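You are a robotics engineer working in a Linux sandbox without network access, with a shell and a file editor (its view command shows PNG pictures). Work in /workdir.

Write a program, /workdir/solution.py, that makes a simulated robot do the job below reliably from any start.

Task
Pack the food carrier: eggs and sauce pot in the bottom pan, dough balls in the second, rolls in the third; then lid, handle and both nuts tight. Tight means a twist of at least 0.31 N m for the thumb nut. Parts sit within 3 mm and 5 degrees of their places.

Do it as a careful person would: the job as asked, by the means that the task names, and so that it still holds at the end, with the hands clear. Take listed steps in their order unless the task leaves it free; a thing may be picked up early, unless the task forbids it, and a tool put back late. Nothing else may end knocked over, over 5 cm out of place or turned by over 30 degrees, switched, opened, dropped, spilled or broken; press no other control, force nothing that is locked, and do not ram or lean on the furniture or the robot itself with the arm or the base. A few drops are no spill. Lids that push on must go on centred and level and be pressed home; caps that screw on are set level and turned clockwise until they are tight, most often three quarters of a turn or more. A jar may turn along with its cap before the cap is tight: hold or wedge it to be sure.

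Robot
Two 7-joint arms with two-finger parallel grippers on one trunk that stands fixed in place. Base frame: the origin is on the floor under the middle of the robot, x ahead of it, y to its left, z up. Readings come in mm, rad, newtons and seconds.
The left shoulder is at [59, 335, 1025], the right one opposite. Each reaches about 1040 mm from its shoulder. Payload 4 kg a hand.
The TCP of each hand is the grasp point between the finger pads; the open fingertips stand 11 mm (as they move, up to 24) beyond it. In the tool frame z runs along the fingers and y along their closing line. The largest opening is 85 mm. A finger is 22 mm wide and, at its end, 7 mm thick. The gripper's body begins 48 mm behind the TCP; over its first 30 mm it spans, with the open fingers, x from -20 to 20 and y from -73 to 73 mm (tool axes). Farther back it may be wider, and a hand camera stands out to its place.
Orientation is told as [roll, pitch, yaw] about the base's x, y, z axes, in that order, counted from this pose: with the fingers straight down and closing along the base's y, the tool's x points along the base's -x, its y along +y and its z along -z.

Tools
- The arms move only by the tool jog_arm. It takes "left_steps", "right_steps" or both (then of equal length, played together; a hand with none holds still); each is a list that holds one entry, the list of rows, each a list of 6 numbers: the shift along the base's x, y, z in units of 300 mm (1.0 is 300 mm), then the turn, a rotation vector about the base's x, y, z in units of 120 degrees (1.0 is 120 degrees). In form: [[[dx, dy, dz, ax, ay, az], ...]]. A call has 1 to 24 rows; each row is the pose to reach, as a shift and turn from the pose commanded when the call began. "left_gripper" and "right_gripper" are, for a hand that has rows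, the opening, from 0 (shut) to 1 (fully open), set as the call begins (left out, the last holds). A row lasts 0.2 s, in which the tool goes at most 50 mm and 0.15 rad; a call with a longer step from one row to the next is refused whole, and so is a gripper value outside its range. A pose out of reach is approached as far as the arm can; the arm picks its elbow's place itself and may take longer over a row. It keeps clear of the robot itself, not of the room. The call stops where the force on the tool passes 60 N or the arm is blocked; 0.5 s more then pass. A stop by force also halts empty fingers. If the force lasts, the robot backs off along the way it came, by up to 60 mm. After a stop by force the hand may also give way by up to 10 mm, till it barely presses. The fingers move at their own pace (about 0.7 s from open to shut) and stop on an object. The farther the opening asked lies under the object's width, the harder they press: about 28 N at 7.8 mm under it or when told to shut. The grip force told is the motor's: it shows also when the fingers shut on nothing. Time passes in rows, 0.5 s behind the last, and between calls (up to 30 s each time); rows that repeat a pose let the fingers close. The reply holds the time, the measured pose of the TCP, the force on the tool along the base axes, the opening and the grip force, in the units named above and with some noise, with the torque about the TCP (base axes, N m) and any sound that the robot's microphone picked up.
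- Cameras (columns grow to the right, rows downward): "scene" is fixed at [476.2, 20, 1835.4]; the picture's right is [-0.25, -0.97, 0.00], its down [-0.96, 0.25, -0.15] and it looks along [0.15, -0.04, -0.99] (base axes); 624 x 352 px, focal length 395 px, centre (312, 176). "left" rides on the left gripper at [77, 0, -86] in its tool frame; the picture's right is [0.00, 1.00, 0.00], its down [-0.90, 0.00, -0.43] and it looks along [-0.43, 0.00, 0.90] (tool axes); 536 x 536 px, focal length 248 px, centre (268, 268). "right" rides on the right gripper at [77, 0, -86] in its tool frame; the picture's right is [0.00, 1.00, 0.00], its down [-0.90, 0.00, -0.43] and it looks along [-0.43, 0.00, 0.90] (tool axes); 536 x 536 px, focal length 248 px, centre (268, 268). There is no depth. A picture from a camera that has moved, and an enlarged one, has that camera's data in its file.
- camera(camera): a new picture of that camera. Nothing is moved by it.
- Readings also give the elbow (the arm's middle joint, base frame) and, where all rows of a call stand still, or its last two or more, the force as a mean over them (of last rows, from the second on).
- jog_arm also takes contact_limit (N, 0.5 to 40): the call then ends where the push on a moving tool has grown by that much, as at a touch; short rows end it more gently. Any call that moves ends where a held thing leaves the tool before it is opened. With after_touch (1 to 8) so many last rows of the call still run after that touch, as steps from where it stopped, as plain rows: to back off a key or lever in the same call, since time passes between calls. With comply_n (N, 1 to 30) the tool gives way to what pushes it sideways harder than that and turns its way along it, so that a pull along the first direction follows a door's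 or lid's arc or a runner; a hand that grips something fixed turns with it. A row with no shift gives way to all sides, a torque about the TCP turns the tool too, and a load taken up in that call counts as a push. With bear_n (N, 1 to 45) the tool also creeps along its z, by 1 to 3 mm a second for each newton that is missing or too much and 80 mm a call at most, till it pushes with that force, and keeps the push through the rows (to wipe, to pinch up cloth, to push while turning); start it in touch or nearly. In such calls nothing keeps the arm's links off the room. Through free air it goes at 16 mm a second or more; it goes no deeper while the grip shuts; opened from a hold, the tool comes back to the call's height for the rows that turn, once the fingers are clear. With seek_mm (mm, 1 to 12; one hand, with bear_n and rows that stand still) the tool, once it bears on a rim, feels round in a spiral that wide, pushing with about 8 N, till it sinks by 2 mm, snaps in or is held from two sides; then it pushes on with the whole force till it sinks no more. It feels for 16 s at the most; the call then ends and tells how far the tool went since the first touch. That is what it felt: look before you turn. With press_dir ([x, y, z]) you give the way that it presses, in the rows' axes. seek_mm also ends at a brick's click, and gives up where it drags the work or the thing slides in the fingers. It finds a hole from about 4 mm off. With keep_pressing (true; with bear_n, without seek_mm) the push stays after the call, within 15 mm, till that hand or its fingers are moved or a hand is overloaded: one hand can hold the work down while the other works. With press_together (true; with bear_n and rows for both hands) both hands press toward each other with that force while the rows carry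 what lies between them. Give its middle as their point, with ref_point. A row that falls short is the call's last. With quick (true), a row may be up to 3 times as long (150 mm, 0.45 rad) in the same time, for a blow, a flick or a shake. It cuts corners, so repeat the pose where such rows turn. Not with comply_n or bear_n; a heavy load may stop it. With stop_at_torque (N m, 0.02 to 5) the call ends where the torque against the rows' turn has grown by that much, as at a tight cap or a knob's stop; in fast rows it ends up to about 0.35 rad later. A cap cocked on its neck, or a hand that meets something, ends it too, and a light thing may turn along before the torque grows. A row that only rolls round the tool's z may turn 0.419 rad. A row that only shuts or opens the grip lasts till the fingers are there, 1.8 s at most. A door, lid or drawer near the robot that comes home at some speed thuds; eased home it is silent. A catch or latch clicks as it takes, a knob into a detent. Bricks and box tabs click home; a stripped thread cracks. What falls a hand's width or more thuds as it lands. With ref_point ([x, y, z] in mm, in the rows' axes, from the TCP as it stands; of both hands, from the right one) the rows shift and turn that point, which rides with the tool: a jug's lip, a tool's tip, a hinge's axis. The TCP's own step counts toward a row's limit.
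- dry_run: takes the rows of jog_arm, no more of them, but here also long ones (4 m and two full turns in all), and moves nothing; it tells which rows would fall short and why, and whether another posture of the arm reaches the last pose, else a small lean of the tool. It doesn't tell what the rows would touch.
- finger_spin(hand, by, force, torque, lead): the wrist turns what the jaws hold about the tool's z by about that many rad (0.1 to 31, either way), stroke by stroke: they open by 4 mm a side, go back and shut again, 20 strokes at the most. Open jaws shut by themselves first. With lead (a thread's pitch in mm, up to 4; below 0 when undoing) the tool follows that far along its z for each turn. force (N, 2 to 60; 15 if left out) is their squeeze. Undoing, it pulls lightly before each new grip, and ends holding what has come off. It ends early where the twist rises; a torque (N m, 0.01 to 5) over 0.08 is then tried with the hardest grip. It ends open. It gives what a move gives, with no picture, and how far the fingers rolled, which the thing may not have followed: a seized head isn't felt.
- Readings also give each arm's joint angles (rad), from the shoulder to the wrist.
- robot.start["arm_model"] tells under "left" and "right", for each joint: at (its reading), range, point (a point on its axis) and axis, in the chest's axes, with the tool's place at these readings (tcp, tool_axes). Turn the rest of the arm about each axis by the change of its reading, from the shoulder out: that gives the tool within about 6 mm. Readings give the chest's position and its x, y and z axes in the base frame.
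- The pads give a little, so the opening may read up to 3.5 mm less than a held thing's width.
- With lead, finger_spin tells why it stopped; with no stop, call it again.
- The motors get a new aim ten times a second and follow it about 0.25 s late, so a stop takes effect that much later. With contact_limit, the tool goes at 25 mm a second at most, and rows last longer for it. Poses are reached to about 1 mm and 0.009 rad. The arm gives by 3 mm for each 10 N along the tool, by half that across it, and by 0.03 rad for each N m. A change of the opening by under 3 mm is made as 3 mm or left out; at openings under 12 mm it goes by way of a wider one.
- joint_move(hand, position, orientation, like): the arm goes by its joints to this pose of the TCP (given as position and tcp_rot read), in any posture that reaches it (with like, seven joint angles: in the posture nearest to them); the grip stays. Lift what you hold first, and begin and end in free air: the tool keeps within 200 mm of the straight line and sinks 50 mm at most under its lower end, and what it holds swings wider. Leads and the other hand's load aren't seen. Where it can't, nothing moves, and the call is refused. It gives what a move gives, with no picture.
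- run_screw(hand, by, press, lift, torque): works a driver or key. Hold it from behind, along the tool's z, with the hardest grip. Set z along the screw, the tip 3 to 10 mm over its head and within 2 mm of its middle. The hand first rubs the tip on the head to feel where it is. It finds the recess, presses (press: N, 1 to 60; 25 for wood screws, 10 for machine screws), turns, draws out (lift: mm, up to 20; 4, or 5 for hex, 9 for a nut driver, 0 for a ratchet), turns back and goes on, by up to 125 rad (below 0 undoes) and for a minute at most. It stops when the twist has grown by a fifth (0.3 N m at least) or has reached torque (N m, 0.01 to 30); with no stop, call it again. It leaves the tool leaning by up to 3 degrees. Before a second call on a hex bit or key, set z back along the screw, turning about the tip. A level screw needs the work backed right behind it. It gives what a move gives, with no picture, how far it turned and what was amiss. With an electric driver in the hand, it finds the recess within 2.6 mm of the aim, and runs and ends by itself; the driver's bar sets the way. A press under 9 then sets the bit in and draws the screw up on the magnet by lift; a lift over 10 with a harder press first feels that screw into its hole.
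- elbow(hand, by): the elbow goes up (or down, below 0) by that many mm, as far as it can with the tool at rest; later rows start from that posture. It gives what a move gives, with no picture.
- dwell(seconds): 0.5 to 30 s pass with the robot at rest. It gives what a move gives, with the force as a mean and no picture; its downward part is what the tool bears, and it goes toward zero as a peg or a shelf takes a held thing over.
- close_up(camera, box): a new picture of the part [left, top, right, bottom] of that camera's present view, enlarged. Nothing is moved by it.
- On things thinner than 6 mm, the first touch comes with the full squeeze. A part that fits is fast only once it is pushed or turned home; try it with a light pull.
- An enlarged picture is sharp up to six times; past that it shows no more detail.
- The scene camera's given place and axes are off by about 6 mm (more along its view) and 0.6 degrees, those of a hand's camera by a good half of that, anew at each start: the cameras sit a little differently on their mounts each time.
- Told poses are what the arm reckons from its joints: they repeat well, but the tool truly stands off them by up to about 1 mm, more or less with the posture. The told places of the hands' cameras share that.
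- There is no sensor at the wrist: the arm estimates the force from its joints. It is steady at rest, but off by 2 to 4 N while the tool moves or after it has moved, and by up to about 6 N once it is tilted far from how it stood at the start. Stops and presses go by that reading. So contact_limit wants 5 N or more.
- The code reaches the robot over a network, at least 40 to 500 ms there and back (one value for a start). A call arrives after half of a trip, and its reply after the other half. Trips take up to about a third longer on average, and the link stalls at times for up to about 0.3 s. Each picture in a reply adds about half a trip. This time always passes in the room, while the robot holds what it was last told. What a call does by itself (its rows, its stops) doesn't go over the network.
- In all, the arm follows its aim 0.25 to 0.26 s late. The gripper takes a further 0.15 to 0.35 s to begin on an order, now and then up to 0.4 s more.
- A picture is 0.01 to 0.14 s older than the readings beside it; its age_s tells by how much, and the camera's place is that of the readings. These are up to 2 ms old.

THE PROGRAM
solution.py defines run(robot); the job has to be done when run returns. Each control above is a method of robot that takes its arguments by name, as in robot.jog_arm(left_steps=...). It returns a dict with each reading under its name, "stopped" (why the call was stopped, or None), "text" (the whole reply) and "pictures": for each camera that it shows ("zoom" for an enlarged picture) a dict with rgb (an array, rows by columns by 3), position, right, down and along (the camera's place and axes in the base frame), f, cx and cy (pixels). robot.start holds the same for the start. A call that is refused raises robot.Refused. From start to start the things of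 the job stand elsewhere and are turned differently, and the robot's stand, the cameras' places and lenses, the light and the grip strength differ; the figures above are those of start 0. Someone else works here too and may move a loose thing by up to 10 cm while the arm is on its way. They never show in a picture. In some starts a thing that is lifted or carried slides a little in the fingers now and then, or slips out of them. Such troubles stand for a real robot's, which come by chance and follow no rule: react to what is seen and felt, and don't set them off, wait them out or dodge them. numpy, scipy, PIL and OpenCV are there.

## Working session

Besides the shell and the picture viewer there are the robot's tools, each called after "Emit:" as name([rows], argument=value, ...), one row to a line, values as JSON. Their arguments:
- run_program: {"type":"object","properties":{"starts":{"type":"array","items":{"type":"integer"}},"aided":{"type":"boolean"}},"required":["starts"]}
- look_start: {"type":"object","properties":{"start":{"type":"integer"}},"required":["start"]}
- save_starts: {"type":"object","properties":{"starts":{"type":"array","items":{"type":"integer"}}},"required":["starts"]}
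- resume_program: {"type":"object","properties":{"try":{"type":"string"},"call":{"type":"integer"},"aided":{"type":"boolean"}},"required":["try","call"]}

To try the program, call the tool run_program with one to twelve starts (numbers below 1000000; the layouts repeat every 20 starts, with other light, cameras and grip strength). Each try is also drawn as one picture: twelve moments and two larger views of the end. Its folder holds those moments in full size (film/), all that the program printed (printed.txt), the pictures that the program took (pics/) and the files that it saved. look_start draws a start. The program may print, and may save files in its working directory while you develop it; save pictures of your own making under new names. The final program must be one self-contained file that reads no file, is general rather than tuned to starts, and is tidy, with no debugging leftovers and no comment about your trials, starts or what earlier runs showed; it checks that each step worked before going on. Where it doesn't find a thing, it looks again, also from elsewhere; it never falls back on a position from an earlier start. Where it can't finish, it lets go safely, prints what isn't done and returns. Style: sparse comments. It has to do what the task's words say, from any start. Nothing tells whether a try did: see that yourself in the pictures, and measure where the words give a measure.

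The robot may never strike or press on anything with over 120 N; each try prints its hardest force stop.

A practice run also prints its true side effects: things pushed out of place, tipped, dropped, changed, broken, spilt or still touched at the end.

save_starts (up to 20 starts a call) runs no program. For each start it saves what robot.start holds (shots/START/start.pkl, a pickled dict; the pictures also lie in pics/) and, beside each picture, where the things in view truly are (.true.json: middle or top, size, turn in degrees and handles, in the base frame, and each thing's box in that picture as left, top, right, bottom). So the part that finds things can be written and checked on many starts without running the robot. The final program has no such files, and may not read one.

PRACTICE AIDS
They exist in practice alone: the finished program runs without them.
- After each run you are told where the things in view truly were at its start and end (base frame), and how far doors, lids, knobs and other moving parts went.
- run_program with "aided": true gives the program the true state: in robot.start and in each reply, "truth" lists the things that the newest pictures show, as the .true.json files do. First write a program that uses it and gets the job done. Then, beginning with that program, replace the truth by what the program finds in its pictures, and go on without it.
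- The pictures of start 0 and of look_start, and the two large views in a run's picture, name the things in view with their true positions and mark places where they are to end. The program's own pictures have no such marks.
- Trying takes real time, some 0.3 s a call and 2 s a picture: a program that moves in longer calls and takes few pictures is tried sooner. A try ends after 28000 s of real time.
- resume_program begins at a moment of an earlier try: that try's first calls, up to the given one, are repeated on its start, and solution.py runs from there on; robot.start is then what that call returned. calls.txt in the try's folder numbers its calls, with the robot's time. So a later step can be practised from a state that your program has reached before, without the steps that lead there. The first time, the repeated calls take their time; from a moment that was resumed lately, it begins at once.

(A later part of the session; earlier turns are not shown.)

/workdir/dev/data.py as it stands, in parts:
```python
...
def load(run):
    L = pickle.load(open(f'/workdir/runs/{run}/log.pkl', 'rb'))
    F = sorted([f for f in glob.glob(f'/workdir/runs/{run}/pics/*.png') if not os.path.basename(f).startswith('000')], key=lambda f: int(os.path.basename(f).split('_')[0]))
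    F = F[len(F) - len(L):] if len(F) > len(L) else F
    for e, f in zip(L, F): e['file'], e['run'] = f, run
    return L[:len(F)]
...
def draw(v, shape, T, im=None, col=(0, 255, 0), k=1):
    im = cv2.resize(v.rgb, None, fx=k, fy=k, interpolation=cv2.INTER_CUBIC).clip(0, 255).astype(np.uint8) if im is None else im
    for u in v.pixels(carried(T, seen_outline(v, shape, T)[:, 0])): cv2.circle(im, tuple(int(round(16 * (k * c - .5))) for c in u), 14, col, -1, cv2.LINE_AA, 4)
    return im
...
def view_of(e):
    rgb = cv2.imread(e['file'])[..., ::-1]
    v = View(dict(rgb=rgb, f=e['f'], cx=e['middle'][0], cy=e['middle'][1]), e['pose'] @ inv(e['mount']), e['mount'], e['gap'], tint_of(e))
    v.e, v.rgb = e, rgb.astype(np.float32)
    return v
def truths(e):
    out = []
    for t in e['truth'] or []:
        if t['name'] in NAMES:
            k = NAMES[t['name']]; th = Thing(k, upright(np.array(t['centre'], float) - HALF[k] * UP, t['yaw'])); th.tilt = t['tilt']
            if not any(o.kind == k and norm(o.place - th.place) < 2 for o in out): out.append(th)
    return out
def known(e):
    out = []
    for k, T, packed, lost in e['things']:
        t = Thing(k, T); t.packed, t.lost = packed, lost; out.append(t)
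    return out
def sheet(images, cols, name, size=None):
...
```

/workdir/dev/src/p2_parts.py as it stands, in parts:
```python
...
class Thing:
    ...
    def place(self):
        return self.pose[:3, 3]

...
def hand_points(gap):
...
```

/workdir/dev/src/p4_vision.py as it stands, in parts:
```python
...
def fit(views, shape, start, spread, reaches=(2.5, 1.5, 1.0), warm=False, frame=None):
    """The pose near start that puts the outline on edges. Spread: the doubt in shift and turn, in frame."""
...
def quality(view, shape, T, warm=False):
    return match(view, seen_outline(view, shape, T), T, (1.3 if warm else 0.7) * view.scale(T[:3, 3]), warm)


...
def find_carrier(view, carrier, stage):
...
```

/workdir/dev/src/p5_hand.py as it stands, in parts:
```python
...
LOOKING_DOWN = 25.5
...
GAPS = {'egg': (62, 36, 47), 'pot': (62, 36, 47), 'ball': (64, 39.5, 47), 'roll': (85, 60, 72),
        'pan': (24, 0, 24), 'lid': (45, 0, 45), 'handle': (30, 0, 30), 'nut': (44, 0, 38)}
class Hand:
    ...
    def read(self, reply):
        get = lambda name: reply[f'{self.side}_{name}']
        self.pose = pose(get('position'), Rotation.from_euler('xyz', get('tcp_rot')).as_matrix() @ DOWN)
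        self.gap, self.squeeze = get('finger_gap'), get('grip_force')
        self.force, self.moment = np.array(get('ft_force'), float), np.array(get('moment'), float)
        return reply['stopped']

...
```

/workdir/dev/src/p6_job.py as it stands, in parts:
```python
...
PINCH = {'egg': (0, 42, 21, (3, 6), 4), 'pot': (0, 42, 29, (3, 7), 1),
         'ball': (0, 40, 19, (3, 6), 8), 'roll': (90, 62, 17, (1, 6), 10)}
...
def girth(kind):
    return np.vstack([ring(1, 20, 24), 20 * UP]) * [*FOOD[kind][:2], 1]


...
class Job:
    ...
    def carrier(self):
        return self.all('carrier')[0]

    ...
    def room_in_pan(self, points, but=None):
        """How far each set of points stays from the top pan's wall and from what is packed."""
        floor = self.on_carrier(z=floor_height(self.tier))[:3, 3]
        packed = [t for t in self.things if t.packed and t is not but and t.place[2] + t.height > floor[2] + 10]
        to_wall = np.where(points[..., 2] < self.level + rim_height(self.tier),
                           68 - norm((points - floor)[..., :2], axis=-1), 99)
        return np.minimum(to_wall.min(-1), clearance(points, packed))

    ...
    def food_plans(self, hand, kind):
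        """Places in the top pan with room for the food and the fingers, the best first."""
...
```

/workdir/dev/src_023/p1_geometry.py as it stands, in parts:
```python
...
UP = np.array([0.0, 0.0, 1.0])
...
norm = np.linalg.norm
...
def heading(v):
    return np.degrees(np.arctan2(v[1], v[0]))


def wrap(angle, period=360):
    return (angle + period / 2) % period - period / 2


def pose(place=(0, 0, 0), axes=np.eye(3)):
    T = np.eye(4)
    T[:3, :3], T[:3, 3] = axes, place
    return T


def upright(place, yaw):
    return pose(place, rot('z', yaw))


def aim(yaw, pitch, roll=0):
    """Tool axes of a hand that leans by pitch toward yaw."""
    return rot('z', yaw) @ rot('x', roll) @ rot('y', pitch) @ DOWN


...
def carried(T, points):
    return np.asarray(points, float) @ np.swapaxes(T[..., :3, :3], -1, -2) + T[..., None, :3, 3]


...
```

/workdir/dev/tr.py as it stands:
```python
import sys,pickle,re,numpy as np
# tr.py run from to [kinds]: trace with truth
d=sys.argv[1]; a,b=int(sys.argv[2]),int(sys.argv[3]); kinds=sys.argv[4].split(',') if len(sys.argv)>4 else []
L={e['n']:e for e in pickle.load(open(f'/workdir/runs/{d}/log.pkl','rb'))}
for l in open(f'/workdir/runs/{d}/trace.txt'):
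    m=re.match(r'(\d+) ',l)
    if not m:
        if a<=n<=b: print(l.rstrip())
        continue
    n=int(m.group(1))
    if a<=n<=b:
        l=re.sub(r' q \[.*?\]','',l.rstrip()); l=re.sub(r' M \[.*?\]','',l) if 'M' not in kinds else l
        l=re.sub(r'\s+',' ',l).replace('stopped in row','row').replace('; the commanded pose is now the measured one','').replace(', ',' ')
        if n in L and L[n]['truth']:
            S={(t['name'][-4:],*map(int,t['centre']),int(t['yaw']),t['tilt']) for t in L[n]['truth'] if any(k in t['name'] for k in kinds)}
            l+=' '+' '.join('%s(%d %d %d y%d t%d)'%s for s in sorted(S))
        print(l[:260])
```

```bash
cd /workdir; cat > tmp/c9b.py <<'E'
exec(open('/workdir/dev/data.py').read())
L={e['n']:e for e in load('025_start9')}
ims=[]
e=L[235]; v=view_of(e)
c=[t for t in known(e) if t.kind=='carrier'][0]
shape=partial(carrier_outline,2)
T=find_carrier(v,c,2)
true=upright((789,40,728),-90)
print(T[:3,3],heading(T[:3,0]),quality(v,shape,T),quality(v,shape,true))
for yaw in range(-98,-82):
    T2=fit([v],shape,upright(T[:3,3],yaw),(5,5,0,0,0,0))
    print(yaw,T2[:3,3],quality(v,shape,T2))
im=draw(v,shape,T,k=2,col=(255,0,0)); im=draw(v,shape,true,im=im,k=2)
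sheet([im],1,'a.png')
E
python3 tmp/c9b.py
```

```text
[788.12  38.53 727.04] -95.12606458254992 (np.float64(0.6950875204403566), np.float32(0.87480766)) (np.float64(0.6627756735566294), np.float32(0.9933712))
-98 [787.8   38.59 727.04] (np.float64(0.6193282490323027), np.float32(0.79875416))
-97 [787.71  38.63 727.04] (np.float64(0.6280375303355332), np.float32(0.81068003))
-96 [787.6   38.82 727.04] (np.float64(0.674112078381219), np.float32(0.8261127))
-95 [788.2   38.4  727.04] (np.float64(0.6859974602897845), np.float32(0.88512075))
-94 [788.47  38.26 727.04] (np.float64(0.6281726925465535), np.float32(0.9049331))
-93 [787.55  38.62 727.04] (np.float64(0.6292194062151277), np.float32(0.9119318))
-92 [787.85  38.62 727.04] (np.float64(0.6197875098576594), np.float32(0.9322917))
-91 [787.6   38.62 727.04] (np.float64(0.694521726495276), np.float32(0.9421091))
-90 [788.35  38.35 727.04] (np.float64(0.6962035285797611), np.float32(0.9960642))
-89 [788.73  38.06 727.04] (np.float64(0.6564668582185245), np.float32(0.99970406))
-88 [787.5   38.53 727.04] (np.float64(0.6004748915889094), np.float32(1.0))
-87 [788.03  38.56 727.04] (np.float64(0.5649226840220957), np.float32(0.9988163))
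-86 [787.77  38.52 727.04] (np.float64(0.6007792365530874), np.float32(0.99242425))
-85 [788.34  38.37 727.04] (np.float64(0.5834413513140473), np.float32(0.9983428))
-84 [788.41  38.33 727.04] (np.float64(0.5799367441084651), np.float32(1.0))
-83 [788.03  38.39 727.04] (np.float64(0.5566529940190532), np.float32(1.0))
```

View /workdir/tmp/a.png

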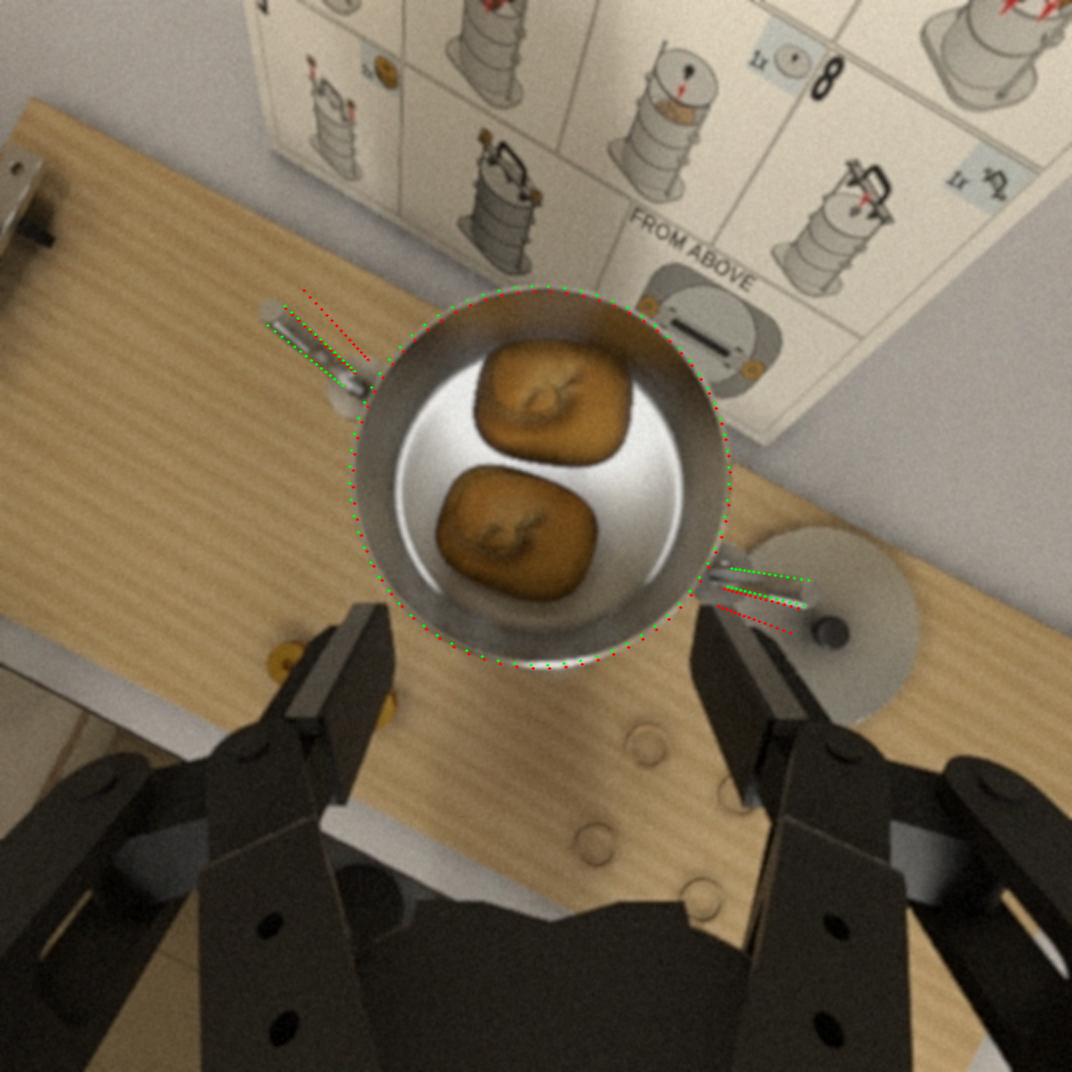

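```bash
cd /workdir; python3 dev/tr.py 025_start33 205 245 roll | cut -c1-200; echo; python3 dev/tr.py 025_start1 208 262 roll | cut -c1-200
```

```text
205 None camera right pack/pick/look roll(674 -345 748 y-90 t0) roll(764 -345 748 y-90 t0)
206 325.3 jog r pack/pick 1 p [760.5 -346.6 790.4] [ -0.4 22.1 178. ] F [-0.6 -0.8 0.2] gap 85.2 0.0
207 327.3 jog r pack/pick/lower 7 p [760.6 -345.9 756.4] [ -0.3 22.1 178. ] F [-0.2 -0.7 -1.3] gap 85.2 0.1
208 330.0 jog r pack/pick/take/pinch/set_gap 1 p [760.3 -345.8 756.6] [ 0.1 22. 178.2] F [0.1 -1.1 -0.2] gap 60.8 3.4
209 331.3 jog r pack/pick/take/pinch 3 p [760.4 -345.9 756.8] [ 0.1 22. 178.2] F [0.0 -1.2 -0.2] gap 60.5 2.5
210 332.8 jog r pack/pick/take/pinch 3 p [760.4 -345.9 756.8] [ 0.1 22. 178.2] F [0.0 -1.2 -0.1] gap 60.5 2.3
211 334.0 jog r pack/pick/rise 3 p [760.3 -346.3 787.1] [ 0. 22. 178.2] F [-0.1 -0.8 0.1] gap 60.5 3.1
212 339.6 jog r pack/travel 24 p [764.5 33.2 942.3] [ -0.2 22.3 -173.1] F [0.1 1.5 -0.7] gap 60.5 2.9
213 None camera right pack/look roll(674 -345 748 y-90 t0) roll(770 34 934 y-81 t0)
214 340.9 jog r pack 2 p [764.6 35.8 942.1] [ 0.2 21.9 -173.4] F [0.3 1.3 -0.9] gap 60.5 2.8
215 344.1 jog r pack/lower 12 p [765.4 35.7 883.5] [ 0.3 21.9 -173.5] F [1.8 -0.4 -1.3] gap 60.5 2.7
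216 345.3 jog r pack/let_go/set_gap 1 p [765.1 36.0 884.1] [ 0.3 21.9 -173.5] F [1.9 -0.5 -1.6] gap 72.0 0.0
217 347.1 jog r pack/rise 6 p [764.2 35.9 942.4] [ 0.2 21.9 -173.5] F [1.6 -0.3 0.7] gap 72.0 0.0
218 349.0 jog r pack/look_into_pan/view_from_above/travel 6 p [734.8 11.7 964.3] [ 0. 25.3 -152.6] F [0.5 -0.3 -0.3] gap 72.0 0.1
219 None camera right pack/look_into_pan/look roll(674 -345 748 y-90 t0) roll(771 37 866 y-82 t0)
220 None close_up right pack/look_into_pan/look roll(674 -345 748 y-90 t0) roll(771 37 866 y-82 t0)
221 353.1 jog r pack/pick/travel 12 p [668.7 -346.5 827.5] [ -0.2 29.8 176.7] F [0.0 -0.7 -0.6] gap 84.8 0.0
222 None camera right pack/pick/look roll(674 -345 748 y-90 t0) roll(771 37 866 y-82 t0)
223 354.8 jog r pack/pick/travel 4 p [668.3 -346.7 791.2] [ 0.1 30.3 179.6] F [-0.1 -1.0 -1.3] gap 84.8 0.1
224 None camera right pack/pick/look roll(674 -345 748 y-90 t0) roll(771 37 866 y-82 t0)
225 356.0 jog r pack/pick 1 p [669.1 -346.7 791.5] [ -0.1 30. 179.9] F [0.6 -0.3 -0.7] gap 84.8 0.1
226 358.2 jog r pack/pick/lower 8 p [669.1 -346.5 755.9] [ -0.1 30. 179.9] F [0.7 -0.3 0.5] gap 84.8 0.0
227 360.6 jog r pack/pick/take/pinch/set_gap 1 p [669.3 -346.9 755.6] [ -0.2 30. 179.5] F [0.1 -0.6 -0.5] gap 61.6 5.9 STOP row 1 (right hand): the held thing left the tool; the commanded pose is now 
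228 361.5 jog r pack/pick/take/pinch 3 p [669.4 -347.0 754.7] [ -0.2 30.1 179.5] F [0.1 -0.4 0.0] gap 69.9 0.0 STOP row 3 (right hand): the held thing left the tool; the commanded pose is now the
229 363.1 jog r pack/pick/take/pinch 3 p [669.2 -346.7 754.4] [ -0.3 30.2 179.5] F [-0.6 -1.7 0.9] gap 61.6 2.3 STOP row 3 (right hand): the held thing left the tool; the commanded pose is now the
230 364.3 jog r pack/pick/take/pinch 3 p [669.1 -346.8 754.5] [ -0.2 30.2 179.5] F [-0.6 -1.9 0.6] gap 61.6 1.8
231 365.5 jog r pack/pick/take/pinch 3 p [669.1 -346.7 754.5] [ -0.3 30.2 179.5] F [-0.7 -1.9 0.4] gap 61.6 2.2
232 366.7 jog r pack/pick/rise 3 p [669.2 -346.9 785.3] [ -0.3 30.2 179.5] F [-0.9 -0.5 -0.6] gap 61.6 1.9
233 372.2 jog r pack/travel 23 p [817.9 55.4 940.6] [ 0.1 30. -152.9] F [-0.8 -0.9 -0.6] gap 61.6 1.7
234 None camera right pack/look roll(771 37 866 y-82 t0) roll(828 61 934 y-63 t0)
235 373.5 jog r pack 2 p [824.5 53.9 942.4] [ 0.1 30.1 -149. ] F [0.7 -0.1 -1.8] gap 61.6 2.3
236 375.6 jog r pack/lower 12 p [823.9 54.5 916.2] [ 0.1 30. -149.1] F [0.1 0.6 -1.2] gap 61.2 1.8 STOP row 7 (right hand): the force on the tool changed by as much as was asked; the
TROUBLE the roll did not go into the pan
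237 376.4 jog l free_hands/set_gap 1 p [540.1 269.0 1010.2] [ 0. 25.6 180. ] F [-0.3 -0.6 0.2] gap 24.1 0.0
238 377.3 jog r free_hands/set_gap 1 p [823.8 54.6 916.5] [ 0.1 30.1 -149. ] F [0.2 0.1 -1.1] gap 61.2 1.4
TROUBLE no clear way for the right hand
239 378.3 jog l withdraw/free_hands/set_gap 1 p [540.1 269.0 1010.2] [ 0. 25.6 180. ] F [-0.3 -0.6 0.2] gap 24.1 0.1
240 379.1 jog r withdraw/free_hands/set_gap 1 p [823.8 54.6 916.5] [ 0.1 30.1 -149. ] F [0.1 0.1 -1.2] gap 61.2 1.4
TROUBLE no clear way for the right hand

208 316.7 jog r pack/pick/take/pinch 3 p [760.6 -346.3 759.2] [ -0.2 22.3 178.8] F [-0.5 -2.0 2.3] gap 62.1 3.8
209 317.9 jog r pack/pick/rise 3 p [759.8 -346.1 786.6] [ -0.2 22.2 178.8] F [0.0 -1.2 -0.3] gap 61.6 2.6
210 323.3 jog r pack/travel 23 p [764.5 35.1 943.2] [ 0.2 22. -172.9] F [-1.7 0.0 -1.2] gap 61.6 2.7
211 None camera right pack/look roll(674 -345 748 y-90 t0) roll(769 36 932 y-82 t0)
212 324.5 jog r pack 2 p [764.4 34.6 942.3] [ 0.3 22. -172.9] F [-1.2 -0.6 -1.8] gap 61.6 2.9
213 327.5 jog r pack/lower 12 p [764.9 34.1 884.6] [ 0.3 21.9 -172.9] F [-0.4 -1.8 0.9] gap 61.6 3.0
214 328.7 jog r pack/let_go/set_gap 1 p [765.1 34.0 884.5] [ 0.3 21.9 -172.9] F [-0.1 -2.2 1.4] gap 72.0 0.1
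215 330.5 jog r pack/rise 6 p [764.5 34.2 942.0] [ 0.3 21.9 -172.9] F [-0.7 -1.4 -0.8] gap 72.0 0.0
216 332.3 jog r pack/look_into_pan/view_from_above/travel 6 p [733.8 9.9 964.6] [ -0.2 25.7 -152.9] F [1.3 -1.5 2.2] gap 72.0 0.0
217 None camera right pack/look_into_pan/look roll(674 -345 748 y-90 t0) roll(771 33 866 y-84 t0)
218 None close_up right pack/look_into_pan/look roll(674 -345 748 y-90 t0) roll(771 33 866 y-84 t0)
219 336.2 jog r pack/pick/travel 12 p [668.0 -345.8 827.5] [ -0.2 30. -179.9] F [-0.2 -3.0 1.3] gap 85.1 0.0
220 None camera right pack/pick/look roll(674 -345 748 y-90 t0) roll(771 33 866 y-84 t0)
221 337.8 jog r pack/pick/travel 4 p [667.7 -345.5 790.9] [ 0.4 29.9 179.5] F [-0.1 -0.7 1.8] gap 85.1 0.0
222 None camera right pack/pick/look roll(674 -345 748 y-90 t0) roll(771 33 866 y-84 t0)
223 338.7 jog r pack/pick 1 p [667.9 -345.8 791.1] [ -0.2 29.8 178.6] F [-0.5 -0.2 1.1] gap 85.1 0.1
224 340.9 jog r pack/pick/lower 8 p [668.1 -346.0 755.9] [ -0.2 29.8 178.7] F [0.1 -1.8 1.5] gap 85.1 0.1
225 342.3 jog r pack/pick/take/pinch/set_gap 1 p [668.8 -345.7 758.4] [ -0.3 30. 178.7] F [-1.1 -1.2 4.3] gap 59.6 18.4
226 343.4 jog r pack/pick/take/pinch 3 p [667.5 -345.7 755.6] [ -0.4 30.1 178.7] F [-0.4 -0.7 0.2] gap 61.6 1.7 STOP row 3 (right hand): the held thing left the tool; the commanded pose is now the
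227 344.6 jog r pack/pick/take/pinch 3 p [667.5 -345.7 755.4] [ -0.4 30.1 178.7] F [-0.6 -0.7 0.5] gap 61.6 2.1
228 345.7 jog r pack/pick/take/pinch 3 p [667.6 -345.7 755.5] [ -0.4 30.1 178.7] F [-0.3 -0.7 0.3] gap 61.6 2.0
229 346.9 jog r pack/pick/rise 3 p [667.6 -345.9 785.7] [ -0.4 30.1 178.7] F [-0.3 -1.8 -1.5] gap 61.6 2.4
230 352.4 jog r pack/travel 23 p [817.1 53.5 942.0] [ 0.1 30. -153. ] F [0.4 -1.2 -0.4] gap 61.6 2.1
231 None camera right pack/look roll(771 33 866 y-84 t0) roll(825 58 935 y-62 t1)
232 353.6 jog r pack 2 p [818.9 54.6 941.3] [ 0.1 30. -152. ] F [0.2 -0.7 -1.1] gap 61.6 2.1
233 355.8 jog r pack/lower 12 p [818.6 54.2 908.8] [ 0.1 29.8 -152. ] F [-1.0 -1.9 1.8] gap 60.7 2.0 STOP row 8 (right hand): the force on the tool changed by as much as was asked; the
TROUBLE the roll did not go into the pan
234 356.9 jog l free_hands/set_gap 1 p [540.2 268.1 1009.6] [ 0. 25.3 179.7] F [-2.0 1.2 1.2] gap 23.9 0.2 STOP row 1 (right hand): the held thing left the tool; the commanded pose is now the
235 357.7 jog r free_hands/set_gap 1 p [818.8 54.6 911.3] [ 0.1 29.9 -152. ] F [0.3 -1.8 0.4] gap 60.5 0.0
236 None camera right free_hands/holds/look roll(772 33 866 y-84 t0) roll(821 55 874 y-60 t50)
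237 360.2 jog l survey/travel 4 p [540.2 268.1 1009.6] [ 0. 25.3 179.7] F [-1.9 1.2 1.2] gap 85.1 0.1
238 364.2 jog r survey/travel 15 p [540.0 -268.0 1009.7] [ -0.1 25.4 180. ] F [0.2 -0.6 1.5] gap 85.1 0.2
239 None camera left survey/look roll(772 33 866 y-84 t0) roll(821 55 874 y-60 t50)
240 None camera right survey/look roll(772 33 866 y-84 t0) roll(821 55 874 y-60 t50)
241 366.8 jog l survey/travel 7 p [580.0 138.2 1010.5] [ 0.1 25.8 -179.8] F [-0.2 -0.2 1.4] gap 85.1 0.0
242 368.8 jog r survey/travel 7 p [579.8 -137.4 1010.0] [ -0.1 25.4 -180. ] F [-1.4 -2.1 0.5] gap 85.1 0.1
243 None camera left survey/look roll(772 33 866 y-84 t0) roll(821 55 874 y-60 t50)
244 None camera right survey/look roll(772 33 866 y-84 t0) roll(821 55 874 y-60 t50)
245 371.7 jog l survey/travel 8 p [629.5 328.5 1009.6] [ 0.2 25.3 -179.9] F [0.2 0.5 1.8] gap 85.1 0.2
246 373.9 jog r survey/travel 8 p [630.2 -328.2 1010.6] [ 0.2 25.5 180. ] F [0.1 -0.7 -0.7] gap 85.1 0.1
247 None camera left survey/look roll(772 33 866 y-84 t0) roll(821 55 874 y-60 t50)
248 None camera right survey/look roll(772 33 866 y-84 t0) roll(821 55 874 y-60 t50)
249 376.3 jog l survey/travel 7 p [470.5 267.8 1009.9] [ -0.4 25.4 179.9] F [-0.8 1.1 0.1] gap 85.1 0.2
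250 378.3 jog r survey/travel 7 p [469.9 -268.0 1009.6] [ 0.1 25.6 179.9] F [1.0 -2.8 0.9] gap 85.1 0.0
251 None camera left survey/look roll(772 33 866 y-84 t0) roll(821 55 874 y-60 t50)
252 None camera right survey/look roll(772 33 866 y-84 t0) roll(821 55 874 y-60 t50)
253 380.8 jog l survey/travel 7 p [559.8 398.6 1010.1] [ 0.1 25.5 -179.9] F [-2.3 -0.1 0.4] gap 85.1 0.1
254 382.8 jog r survey/travel 7 p [560.6 -397.4 1010.1] [ 0.1 25.6 179.9] F [0.7 -2.6 0.2] gap 85.1 0.1
255 None camera left survey/look roll(772 33 866 y-84 t0) roll(821 55 874 y-60 t50)
256 None camera right survey/look roll(772 33 866 y-84 t0) roll(821 55 874 y-60 t50)
257 385.0 jog r pack/look_into_pan/make_way/travel 6 p [539.3 -267.7 1010.5] [ -0.1 25.6 -179.7] F [-0.5 -2.3 0.9] gap 85.1 0.0
258 388.1 jog l pack/look_into_pan/view_from_above/travel 12 p [733.4 62.0 964.9] [ -0.1 25.5 158. ] F [-1.1 0.0 1.2] gap 85.1 0.0
259 None camera left pack/look_into_pan/look roll(772 33 866 y-84 t0) roll(821 55 874 y-60 t50)
260 None close_up left pack/look_into_pan/look roll(772 33 866 y-84 t0) roll(821 55 874 y-60 t50)
261 391.1 jog l put_lid/measure_carrier/make_way/travel 10 p [540.0 268.4 1010.3] [ 0.2 25.5 179.7] F [-0.9 1.1 0.4] gap 85.1 0.1
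262 394.0 jog r put_lid/measure_carrier/view_from_above/travel 11 p [742.5 14.9 978.0] [ 0.1 25.6 -153.2] F [-1.4 -1.9 -0.3] gap 85.1 0.1
```

```bash
cd /workdir; python3 - <<'E'
import json,glob
f=glob.glob('shots/0/pics/*scene*.true.json')[0]
d=json.load(open(f))
for t in (d if isinstance(d,list) else d['things']):
    if any(k in t['name'] for k in ('roll','handle','ball','egg')): print(t)
E
cat > tmp/fp.py <<'E'
exec(open('/workdir/dev/data.py').read())
for run in sorted(glob.glob('/workdir/runs/02[235]_start*')):
    run=os.path.basename(run)
    try: L=pickle.load(open(f'/workdir/runs/{run}/log.pkl','rb'))
    except: continue
    out=[]
    for e in L:
        if e['tag']=='put_lid/measure_carrier' and not e['zoom']:
            T=truths(e); c=[t for t in T if t.kind=='carrier'][0]
            r=[t for t in T if t.kind=='roll']
            print(run,[(round(norm((t.place-c.place)[:2]),1),round(t.yaw),t.tilt,round(t.place[2])) for t in r], round(norm(r[0].place-r[1].place),1) if len(r)>1 else '');break
E
python3 tmp/fp.py
```

```text
{'name': 'boiled egg', 'centre': [594.0, -113.0, 748.0], 'size': [55.0, 42.0, 42.0], 'yaw': -88.0, 'tilt': 8, 'foot_top_z': [724.0, 773.0], 'box': [341, 170, 360, 186]}
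{'name': 'boiled egg', 'centre': [594.0, -198.0, 748.0], 'size': [55.0, 42.0, 42.0], 'yaw': -88.0, 'tilt': 8, 'foot_top_z': [724.0, 773.0], 'box': [371, 163, 390, 178]}
{'name': 'dough ball', 'centre': [678.0, -107.0, 745.0], 'size': [44.0, 43.0, 40.0], 'yaw': -84.0, 'tilt': 18, 'foot_top_z': [717.0, 773.0], 'box': [333, 142, 349, 158]}
{'name': 'dough ball', 'centre': [678.0, -182.0, 745.0], 'size': [44.0, 43.0, 40.0], 'yaw': -84.0, 'tilt': 18, 'foot_top_z': [717.0, 773.0], 'box': [359, 135, 374, 151]}
{'name': 'dough ball', 'centre': [678.0, -257.0, 745.0], 'size': [44.0, 43.0, 40.0], 'yaw': -84.0, 'tilt': 18, 'foot_top_z': [717.0, 773.0], 'box': [384, 129, 400, 145]}
{'name': 'knotted roll', 'centre': [674.0, -345.0, 748.0], 'size': [71.0, 54.0, 40.0], 'yaw': -90.0, 'tilt': 0, 'foot_top_z': [728.0, 768.0], 'box': [410, 120, 437, 141]}
{'name': 'knotted roll', 'centre': [764.0, -345.0, 748.0], 'size': [71.0, 54.0, 40.0], 'yaw': -90.0, 'tilt': 0, 'foot_top_z': [728.0, 768.0], 'box': [401, 90, 427, 111]}
{'name': 'carrier handle', 'centre': [744.0, 450.0, 763.0], 'size': [194.0, 34.0, 69.0], 'yaw': 0.0, 'tilt': 0, 'foot_top_z': [728.0, 797.0], 'handles': [[744.0, 450.0, 788.0]], 'box': [128, 142, 153, 208]}
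023_start1 [(np.float64(38.3), -72, 37, 853), (np.float64(16.1), -82, 0, 846)] 54.6
023_start2 [(np.float64(38.5), -63, 1, 847), (np.float64(19.9), -84, 1, 847)] 58.3
023_start3 [(np.float64(37.6), -61, 0, 846), (np.float64(19.0), -84, 0, 846)] 56.4
023_start4 [(np.float64(38.5), -60, 0, 846), (np.float64(18.7), -85, 0, 846)] 56.9
023_start5 [(np.float64(38.5), -60, 0, 846), (np.float64(17.7), -82, 0, 846)] 55.9
025_start1 [(np.float64(35.3), -60, 50, 854), (np.float64(18.4), -84, 0, 846)] 54.3
025_start27 [(np.float64(38.5), -62, 1, 848), (np.float64(19.6), -83, 1, 847)] 57.8
025_start48 [(np.float64(37.7), -64, 0, 846), (np.float64(20.2), -81, 0, 846)] 57.9
025_start54 [(np.float64(38.1), -58, 0, 846), (np.float64(19.1), -82, 0, 846)] 56.1
025_start6 [(np.float64(38.5), -63, 0, 846), (np.float64(19.0), -82, 0, 846)] 56.6
025_start70 [(np.float64(38.9), -60, 0, 846), (np.float64(19.6), -86, 0, 846)] 58.2
025_start9 [(np.float64(36.7), -71, 0, 846), (np.float64(22.1), -82, 0, 846)] 58.5
```

```bash
cd /workdir; python3 dev/tr.py 025_start70 262 282 handle | cut -c1-250; grep -n "TROUBLE" runs/025_start*/trace.txt; grep -i -n "slid\|slip" runs/0*/calls.txt | head; head -c 1500 runs/025_start70/printed.txt
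```

```text
262 465.1 jog l put_handle/measure_carrier/view_from_above/travel 10 p [741.3 60.6 978.9] [ 0.4 25.4 158.1] F [-0.6 -0.1 0.1] gap 23.9 0.0
263 None camera left put_handle/measure_carrier/look ndle(744 450 763 y0 t0)
264 None close_up left put_handle/measure_carrier/look ndle(744 450 763 y0 t0)
265 None close_up left put_handle/measure_carrier/look ndle(744 450 763 y0 t0)
266 470.7 jog l put_handle/pick/travel 13 p [742.9 444.2 845.6] [-25.4 5.5 177.2] F [2.2 1.1 -1.6] gap 29.9 0.0
267 None camera left put_handle/pick/look ndle(744 450 763 y0 t0)
268 473.0 jog l put_handle/pick/travel 4 p [741.8 443.2 835.9] [-25. 5.4 177.2] F [2.3 2.0 -1.3] gap 29.9 0.0
269 None camera left put_handle/pick/look ndle(744 450 763 y0 t0)
270 474.6 jog l put_handle/pick 1 p [742.5 443.9 836.3] [-25. 5.4 177.2] F [2.5 2.1 -1.4] gap 29.9 0.1
271 477.1 jog l put_handle/pick/lower 8 p [741.9 444.3 799.5] [-25. 5.4 177.2] F [2.1 3.1 0.1] gap 29.9 0.1
272 478.8 jog l put_handle/pick/take/set_gap 1 p [742.1 444.1 799.9] [-25. 5.4 177.2] F [2.0 2.9 0.2] gap 13.6 42.8
273 480.3 jog l put_handle/pick/rise 3 p [741.9 444.0 829.3] [-25. 5.4 177.1] F [2.3 2.9 -3.3] gap 13.6 43.1
274 484.8 jog l put_handle/thread_on/travel 24 p [764.0 233.5 1054.6] [-25.2 5.3 130.7] F [2.2 1.3 -1.2] gap 0.0 34.1 STOP row 16 (left hand): the held thing left the tool; the commanded pose is now the ['heard: thud']
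TROUBLE the handle slipped out
275 485.8 jog l free_hands/set_gap 1 p [763.9 233.8 1054.6] [-25.2 5.4 130.7] F [2.0 1.3 -1.1] gap 0.0 35.0
276 486.8 jog r free_hands/set_gap 1 p [540.6 -268.5 1010.4] [ 0.1 25.9 179.8] F [1.0 0.1 -0.1] gap 45.3 0.1
277 490.7 jog l survey/travel 10 p [540.0 268.5 1010.4] [ 0. 25.2 -179.8] F [0.9 1.0 -1.1] gap 84.9 0.0
278 492.9 jog r survey/travel 4 p [540.3 -268.1 1010.1] [ -0.1 25.6 -179.9] F [1.3 1.6 1.0] gap 85.1 0.0
279 None camera left survey/look ndle(832 311 741 y-43 t104)
280 None camera right survey/look ndle(832 311 741 y-43 t104)
281 497.2 jog l survey/travel 7 p [579.9 137.9 1009.8] [ 0.1 25.8 179.9] F [-0.2 1.4 -0.3] gap 84.9 0.2
282 499.5 jog r survey/travel 7 p [580.0 -137.6 1009.6] [ 0.1 25.4 -179.9] F [1.4 1.2 -0.3] gap 85.1 0.0
runs/025_start1/trace.txt:234:TROUBLE the roll did not go into the pan
runs/025_start33/trace.txt:237:TROUBLE the roll did not go into the pan
runs/025_start33/trace.txt:240:TROUBLE no clear way for the right hand
runs/025_start33/trace.txt:243:TROUBLE no clear way for the right hand
runs/025_start48/trace.txt:75:TROUBLE the pan slipped out
runs/025_start48/trace.txt:183:TROUBLE the ball slipped out
runs/025_start70/trace.txt:275:TROUBLE the handle slipped out
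runs/025_start70/trace.txt:318:TROUBLE no handle to be seen
runs/025_start70/trace.txt:361:TROUBLE no handle to be seen
runs/025_start70/trace.txt:381:TROUBLE the handle is gone
runs/025_start9/trace.txt:238:TROUBLE the rod tips are not to be seen
runs/025_start9/trace.txt:249:TROUBLE the rod tips are not to be seen
runs/025_start9/trace.txt:260:TROUBLE the rod tips are not to be seen
runs/025_start9/trace.txt:271:TROUBLE the rod tips are not to be seen
handle: the handle slipped out [call 274]; trying again
handle: no handle to be seen [call 316]; trying again
handle: no handle to be seen [call 358]; trying again
Stopped: the handle is gone [call 377]
Not done: handle, nuts
calls 381 time 652.1 cpu 56
```

```bash
cd /workdir; for r in runs/0[12]*; do if grep -q "slipped out" $r/trace.txt 2>/dev/null; then echo $r; grep -B2 "slipped out" $r/trace.txt | sed -e 's/ q \[.*\] STOP/ STOP/' -e 's/ M \[[^]]*\]//' -e 's/ q \[[^]]*\]//' | cut -c1-200; fi; done
```

```text
runs/023_start1
134 221.6 jog r pack/pick/set_gap 1 p [672.0, -257.8, 762.3] [  -0.2   29.8 -179.7] F [-0.2, -1.9, 3.2] gap 36.8 7.7  
135 222.6 jog r pack/pick/rise 3 p [672.2, -257.0, 792.0] [  -0.1   29.8 -179.7] F [1.0, -0.3, -0.5] gap 36.1 0.1 STOP stopped in row 3 (right hand): the held thing left the tool; the commanded pose i
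TROUBLE the ball slipped out
runs/023_start2
230 379.1 jog r put_lid/pick/set_gap 1 p [766.8, -178.1, 763.1] [   0.1   28.  -167.9] F [0.2, 2.4, 4.3] gap 23.5 29.0  
231 380.8 jog r put_lid/pick/rise 3 p [766.9, -178.4, 792.3] [   0.1   28.  -167.9] F [-0.4, 3.5, 2.5] gap 0.0 23.6 STOP stopped in row 3 (right hand): the held thing left the tool; the commanded pose
TROUBLE the lid slipped out
runs/023_start3
255 449.2 jog l put_handle/pick/rise 3 p [743.2, 444.7, 830.7] [-25.    5.8 177.5] F [-0.7, -0.2, -0.2] gap 13.7 30.7  
256 451.1 jog l put_handle/thread_on/travel 24 p [743.5, 444.7, 923.3] [-25.    5.8 177.5] F [0.7, -1.0, 0.1] gap 0.0 25.0 STOP stopped in row 4 (left hand): the held thing left the tool; the commande
TROUBLE the handle slipped out
runs/023_start6
124 210.1 jog r pack/pick/rise 3 p [672.4, -182.1, 793.2] [ -0.1  30.2 179.5] F [-0.4, -0.3, 0.0] gap 37.6 0.1 STOP stopped in row 3 (right hand): the held thing left the tool; the commanded pose is n
125 211.0 jog r pack/pick/rise 1 p [672.4, -182.0, 793.0] [ -0.1  30.2 179.5] F [-0.4, 0.3, -0.1] gap 36.7 0.0  
TROUBLE the ball slipped out
--
285 405.7 jog r pack/pick/set_gap 1 p [692.2, -190.7, 762.9] [   0.1   29.9 -149.8] F [-0.4, 0.4, -0.4] gap 36.4 1.3  
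286 406.9 jog r pack/pick/rise 3 p [692.5, -190.9, 793.1] [   0.1   29.9 -149.8] F [-0.8, 0.3, -2.7] gap 36.4 0.2  
TROUBLE the ball slipped out
runs/025_start48
73 145.9 jog l stack_pan/pick/take/set_gap 1 p [771.4, 368.0, 789.6] [  -0.1   26.4 -159.1] F [1.1, 1.7, -1.2] gap 4.8 36.6  
74 147.7 jog l stack_pan/pick/rise 3 p [771.6, 368.4, 819.7] [   0.1   26.4 -159. ] F [-0.1, 0.7, -1.6] gap 0.0 31.6 STOP stopped in row 3 (left hand): the held thing left the tool; the commanded pose
TROUBLE the pan slipped out
--
180 306.9 jog r pack/travel 18 p [752.1, 67.6, 894.4] [  -0.2   29.8 -122.5] F [-3.4, 2.0, 0.9] gap 39.3 0.2 STOP stopped in row 15 (right hand): the held thing left the tool; the commanded pose is no
181 None camera right pack/travel/holds/look
TROUBLE the ball slipped out
runs/025_start70
273 480.3 jog l put_handle/pick/rise 3 p [741.9, 444.0, 829.3] [-25.    5.4 177.1] F [2.3, 2.9, -3.3] gap 13.6 43.1  
274 484.8 jog l put_handle/thread_on/travel 24 p [764.0, 233.5, 1054.6] [-25.2   5.3 130.7] F [2.2, 1.3, -1.2] gap 0.0 34.1 STOP stopped in row 16 (left hand): the held thing left the tool; the comman
TROUBLE the handle slipped out
```

```bash
cd /workdir; cat > tmp/pl.py <<'E'
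exec(open('/workdir/dev/data.py').read())
ims=[]
for run in ['025_start33','025_start1','025_start9','025_start70','025_start27','025_start6','025_start48','025_start54']:
    for e in load(run):
        if e['tag']=='pack':
            v=view_of(e); K=known(e); c=[t for t in K if t.kind=='carrier'][0]; stage=sum(t.packed for t in K if t.kind=='pan')
            tc=[t for t in truths(e) if t.kind=='carrier'][0]
            shape=partial(carrier_outline,stage)
            T=find_carrier(v,c,stage)
            print(run[4:],e['n'],e['load'],'old',(c.place-tc.place)[:2],'new',(T[:3,3]-tc.place)[:2],round(wrap(heading(T[:3,0])-tc.yaw,180),1),'q old %.2f new %.2f'%(quality(v,shape,c.pose)[0],quality(v,shape,T)[0])) if stage==2 or run.endswith('33') else 0
            if run=='025_start33' and e['n'] in (234,213):
                ims.append(draw(v,shape,c.pose,im=draw(v,shape,T,col=(255,0,0))))
sheet(ims,2,'a.png')
E
python3 tmp/pl.py
```

```text
start33 20 pot old [ 0.42 -0.59] new [0.51 0.91] -0.2 q old 0.66 new 0.69
start33 37 egg old [0.46 0.47] new [ 1.96 -0.38] 0.9 q old 0.68 new 0.70
start33 54 egg old [0.7  0.35] new [2.01 1.17] -4.3 q old 0.62 new 0.62
start33 113 ball old [-0.07 -1.68] new [ 0.39 -0.48] -0.2 q old 0.73 new 0.72
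start33 133 ball old [ 0.36 -2.75] new [-0.48 -0.75] -1.0 q old 0.46 new 0.68
start33 153 ball old [ 0.96 -3.45] new [ 0.75 -0.01] 0.1 q old 0.63 new 0.79
start33 213 roll old [ 0.2  -3.57] new [ 0.69 -0.36] -0.2 q old 0.62 new 0.75
start33 234 roll old [0.76 0.26] new [ 8.23 -3.08] 3.7 q old 0.57 new 0.67
start1 211 roll old [ 0.36 -1.74] new [ 0.34 -1.98] -0.1 q old 0.78 new 0.78
start1 231 roll old [ 0.06 -1.91] new [ 2.3  -1.08] 1.0 q old 0.57 new 0.71
start9 207 roll old [ 0.35 -2.59] new [ 0.05 -0.9 ] -0.2 q old 0.63 new 0.73
start9 226 roll old [-0.11 -1.32] new [1.11 0.62] 0.8 q old 0.63 new 0.72
start70 202 roll old [-0.45 -1.51] new [1.18 0.1 ] -0.1 q old 0.50 new 0.70
start70 221 roll old [1.06 0.97] new [0.7  0.79] 0.2 q old 0.77 new 0.80
start27 199 roll old [ 0.16 -2.  ] new [ 0.51 -0.06] -0.0 q old 0.74 new 0.83
start27 218 roll old [0.49 0.12] new [-0.14 -0.22] -0.4 q old 0.81 new 0.81
start6 219 roll old [ 1.08 -1.15] new [ 0.52 -1.01] -0.3 q old 0.71 new 0.77
start6 238 roll old [ 0.54 -0.11] new [ 0.08 -0.25] -0.7 q old 0.80 new 0.76
start48 286 roll old [ 0.61 -1.84] new [ 0.37 -1.52] -0.1 q old 0.71 new 0.73
start48 305 roll old [-0.06 -1.41] new [-0.36 -1.7 ] -1.5 q old 0.64 new 0.77
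start54 206 roll old [-0.2  -1.71] new [1.04 0.05] 0.1 q old 0.67 new 0.77
start54 225 roll old [0.79 0.44] new [0.96 0.65] 0.5 q old 0.81 new 0.85
```

View /workdir/tmp/a.png

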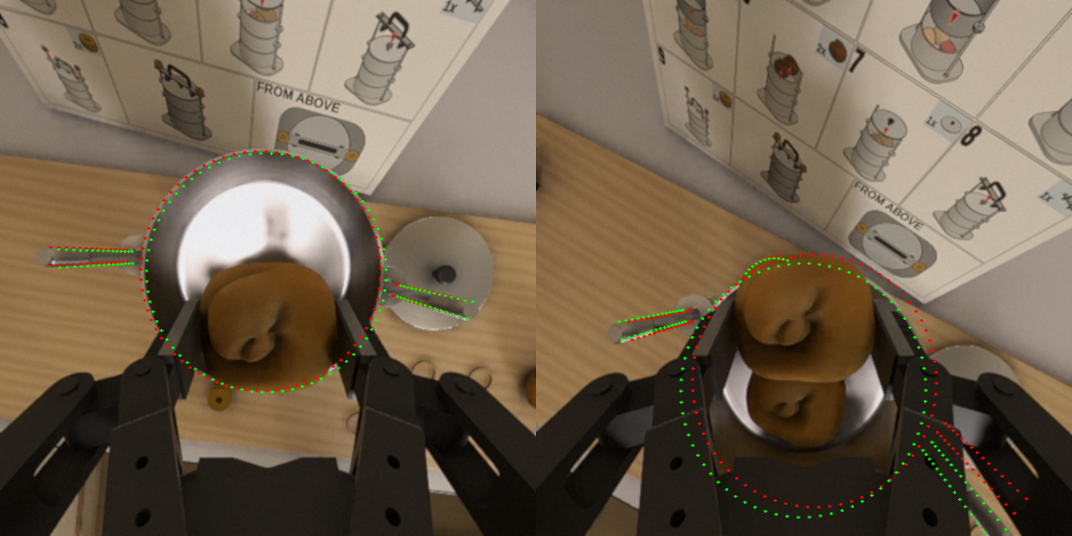

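```bash
cd /workdir; cat >> dev/data.py <<'E'
def fake_job(e):
    job = Job.__new__(Job); job.things = known(e); job.hands = []
    st = pickle.load(open('/workdir/shots/0/start.pkl', 'rb'))
    for side in ('left', 'right'):
        h = Hand.__new__(Hand); h.side = side; h.load = h.grip = None; h.gap = 85; h.mount = e['mount']
        h.shoulder = np.add(st['chest position'], st['arm_model'][side]['point'][1])
        h.station = h.pose = pose((540, 0.8 * h.shoulder[1], 1010), aim(180, LOOKING_DOWN))
        if side == e['side']: h.pose, h.gap = e['tool'], e['gap']
        job.hands.append(h)
    return job, job.hands[e['side'] == 'right']
E
cat > tmp/fm.py <<'E'
exec(open('/workdir/dev/data.py').read())
for run in sys.argv[1:]:
    L=load(run); out=[]
    for i,e in enumerate(L):
        if e['tag']=='pack':
            p=L[i-1]; job,hand=fake_job(p); kind=e['load']
            plans=job.food_plans(hand,kind)
            if not plans: out.append(kind+' none'); continue
            goal,grip=plans[0]; drop=PINCH[kind][-1]
            ff=job.room_in_pan(carried(goal,girth(kind)-drop*UP)[None])[0]
            pts=hand_points(GAPS[kind][2]); fi=job.room_in_pan(carried(goal@grip,pts[pts[:,2]>-180])[None])[0]
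            d=goal[:3,3]-job.carrier.place
            out.append('%s r%.0f@%.0f f%.1f h%.1f'%(kind[0],norm(d[:2]),heading(d),ff,fi))
    print(run[9:],' | '.join(out))
E
python3 tmp/fm.py 025_start1 025_start33 025_start9 025_start70 025_start54
```

```text
1 p r36@-156 f10.8 h3.4 | e r33@95 f8.4 h3.5 | e r32@-34 f5.6 h4.9 | b r36@-156 f9.8 h3.1 | b r33@85 f12.9 h3.7 | b r30@-45 f9.6 h4.1 | r r21@-172 f19.7 h2.9 | r r38@29 f0.2 h1.3
33 p r36@-156 f10.8 h3.4 | e r33@95 f8.1 h3.2 | e r37@-14 f3.3 h4.2 | b r36@-156 f9.8 h3.1 | b r33@85 f12.3 h3.7 | b r30@-45 f9.1 h5.2 | r r21@-172 f19.7 h2.9 | r r38@29 f0.6 h1.4
9 p r36@-156 f10.8 h3.4 | e r33@95 f8.4 h3.3 | e r32@-41 f6.8 h4.5 | b r36@-156 f9.8 h3.1 | b r33@85 f12.9 h3.8 | b r30@-45 f9.0 h4.8 | r r21@-172 f19.7 h2.9 | r r34@15 f2.1 h3.2
70 p r36@-156 f10.8 h3.4 | e r33@95 f8.4 h3.4 | e r32@-41 f7.5 h4.5 | b r36@-156 f9.8 h3.1 | b r33@85 f12.9 h3.8 | b r30@-53 f7.6 h3.7 | r r21@-172 f19.7 h2.9 | r r38@29 f1.3 h1.4
54 p r36@-156 f10.8 h3.4 | e r33@95 f8.4 h3.4 | e r34@-38 f7.0 h3.4 | b r36@-156 f9.8 h3.1 | b r33@85 f12.9 h3.7 | b r30@-53 f5.2 h3.5 | r r21@-172 f19.7 h2.9 | r r38@29 f1.0 h1.4
```

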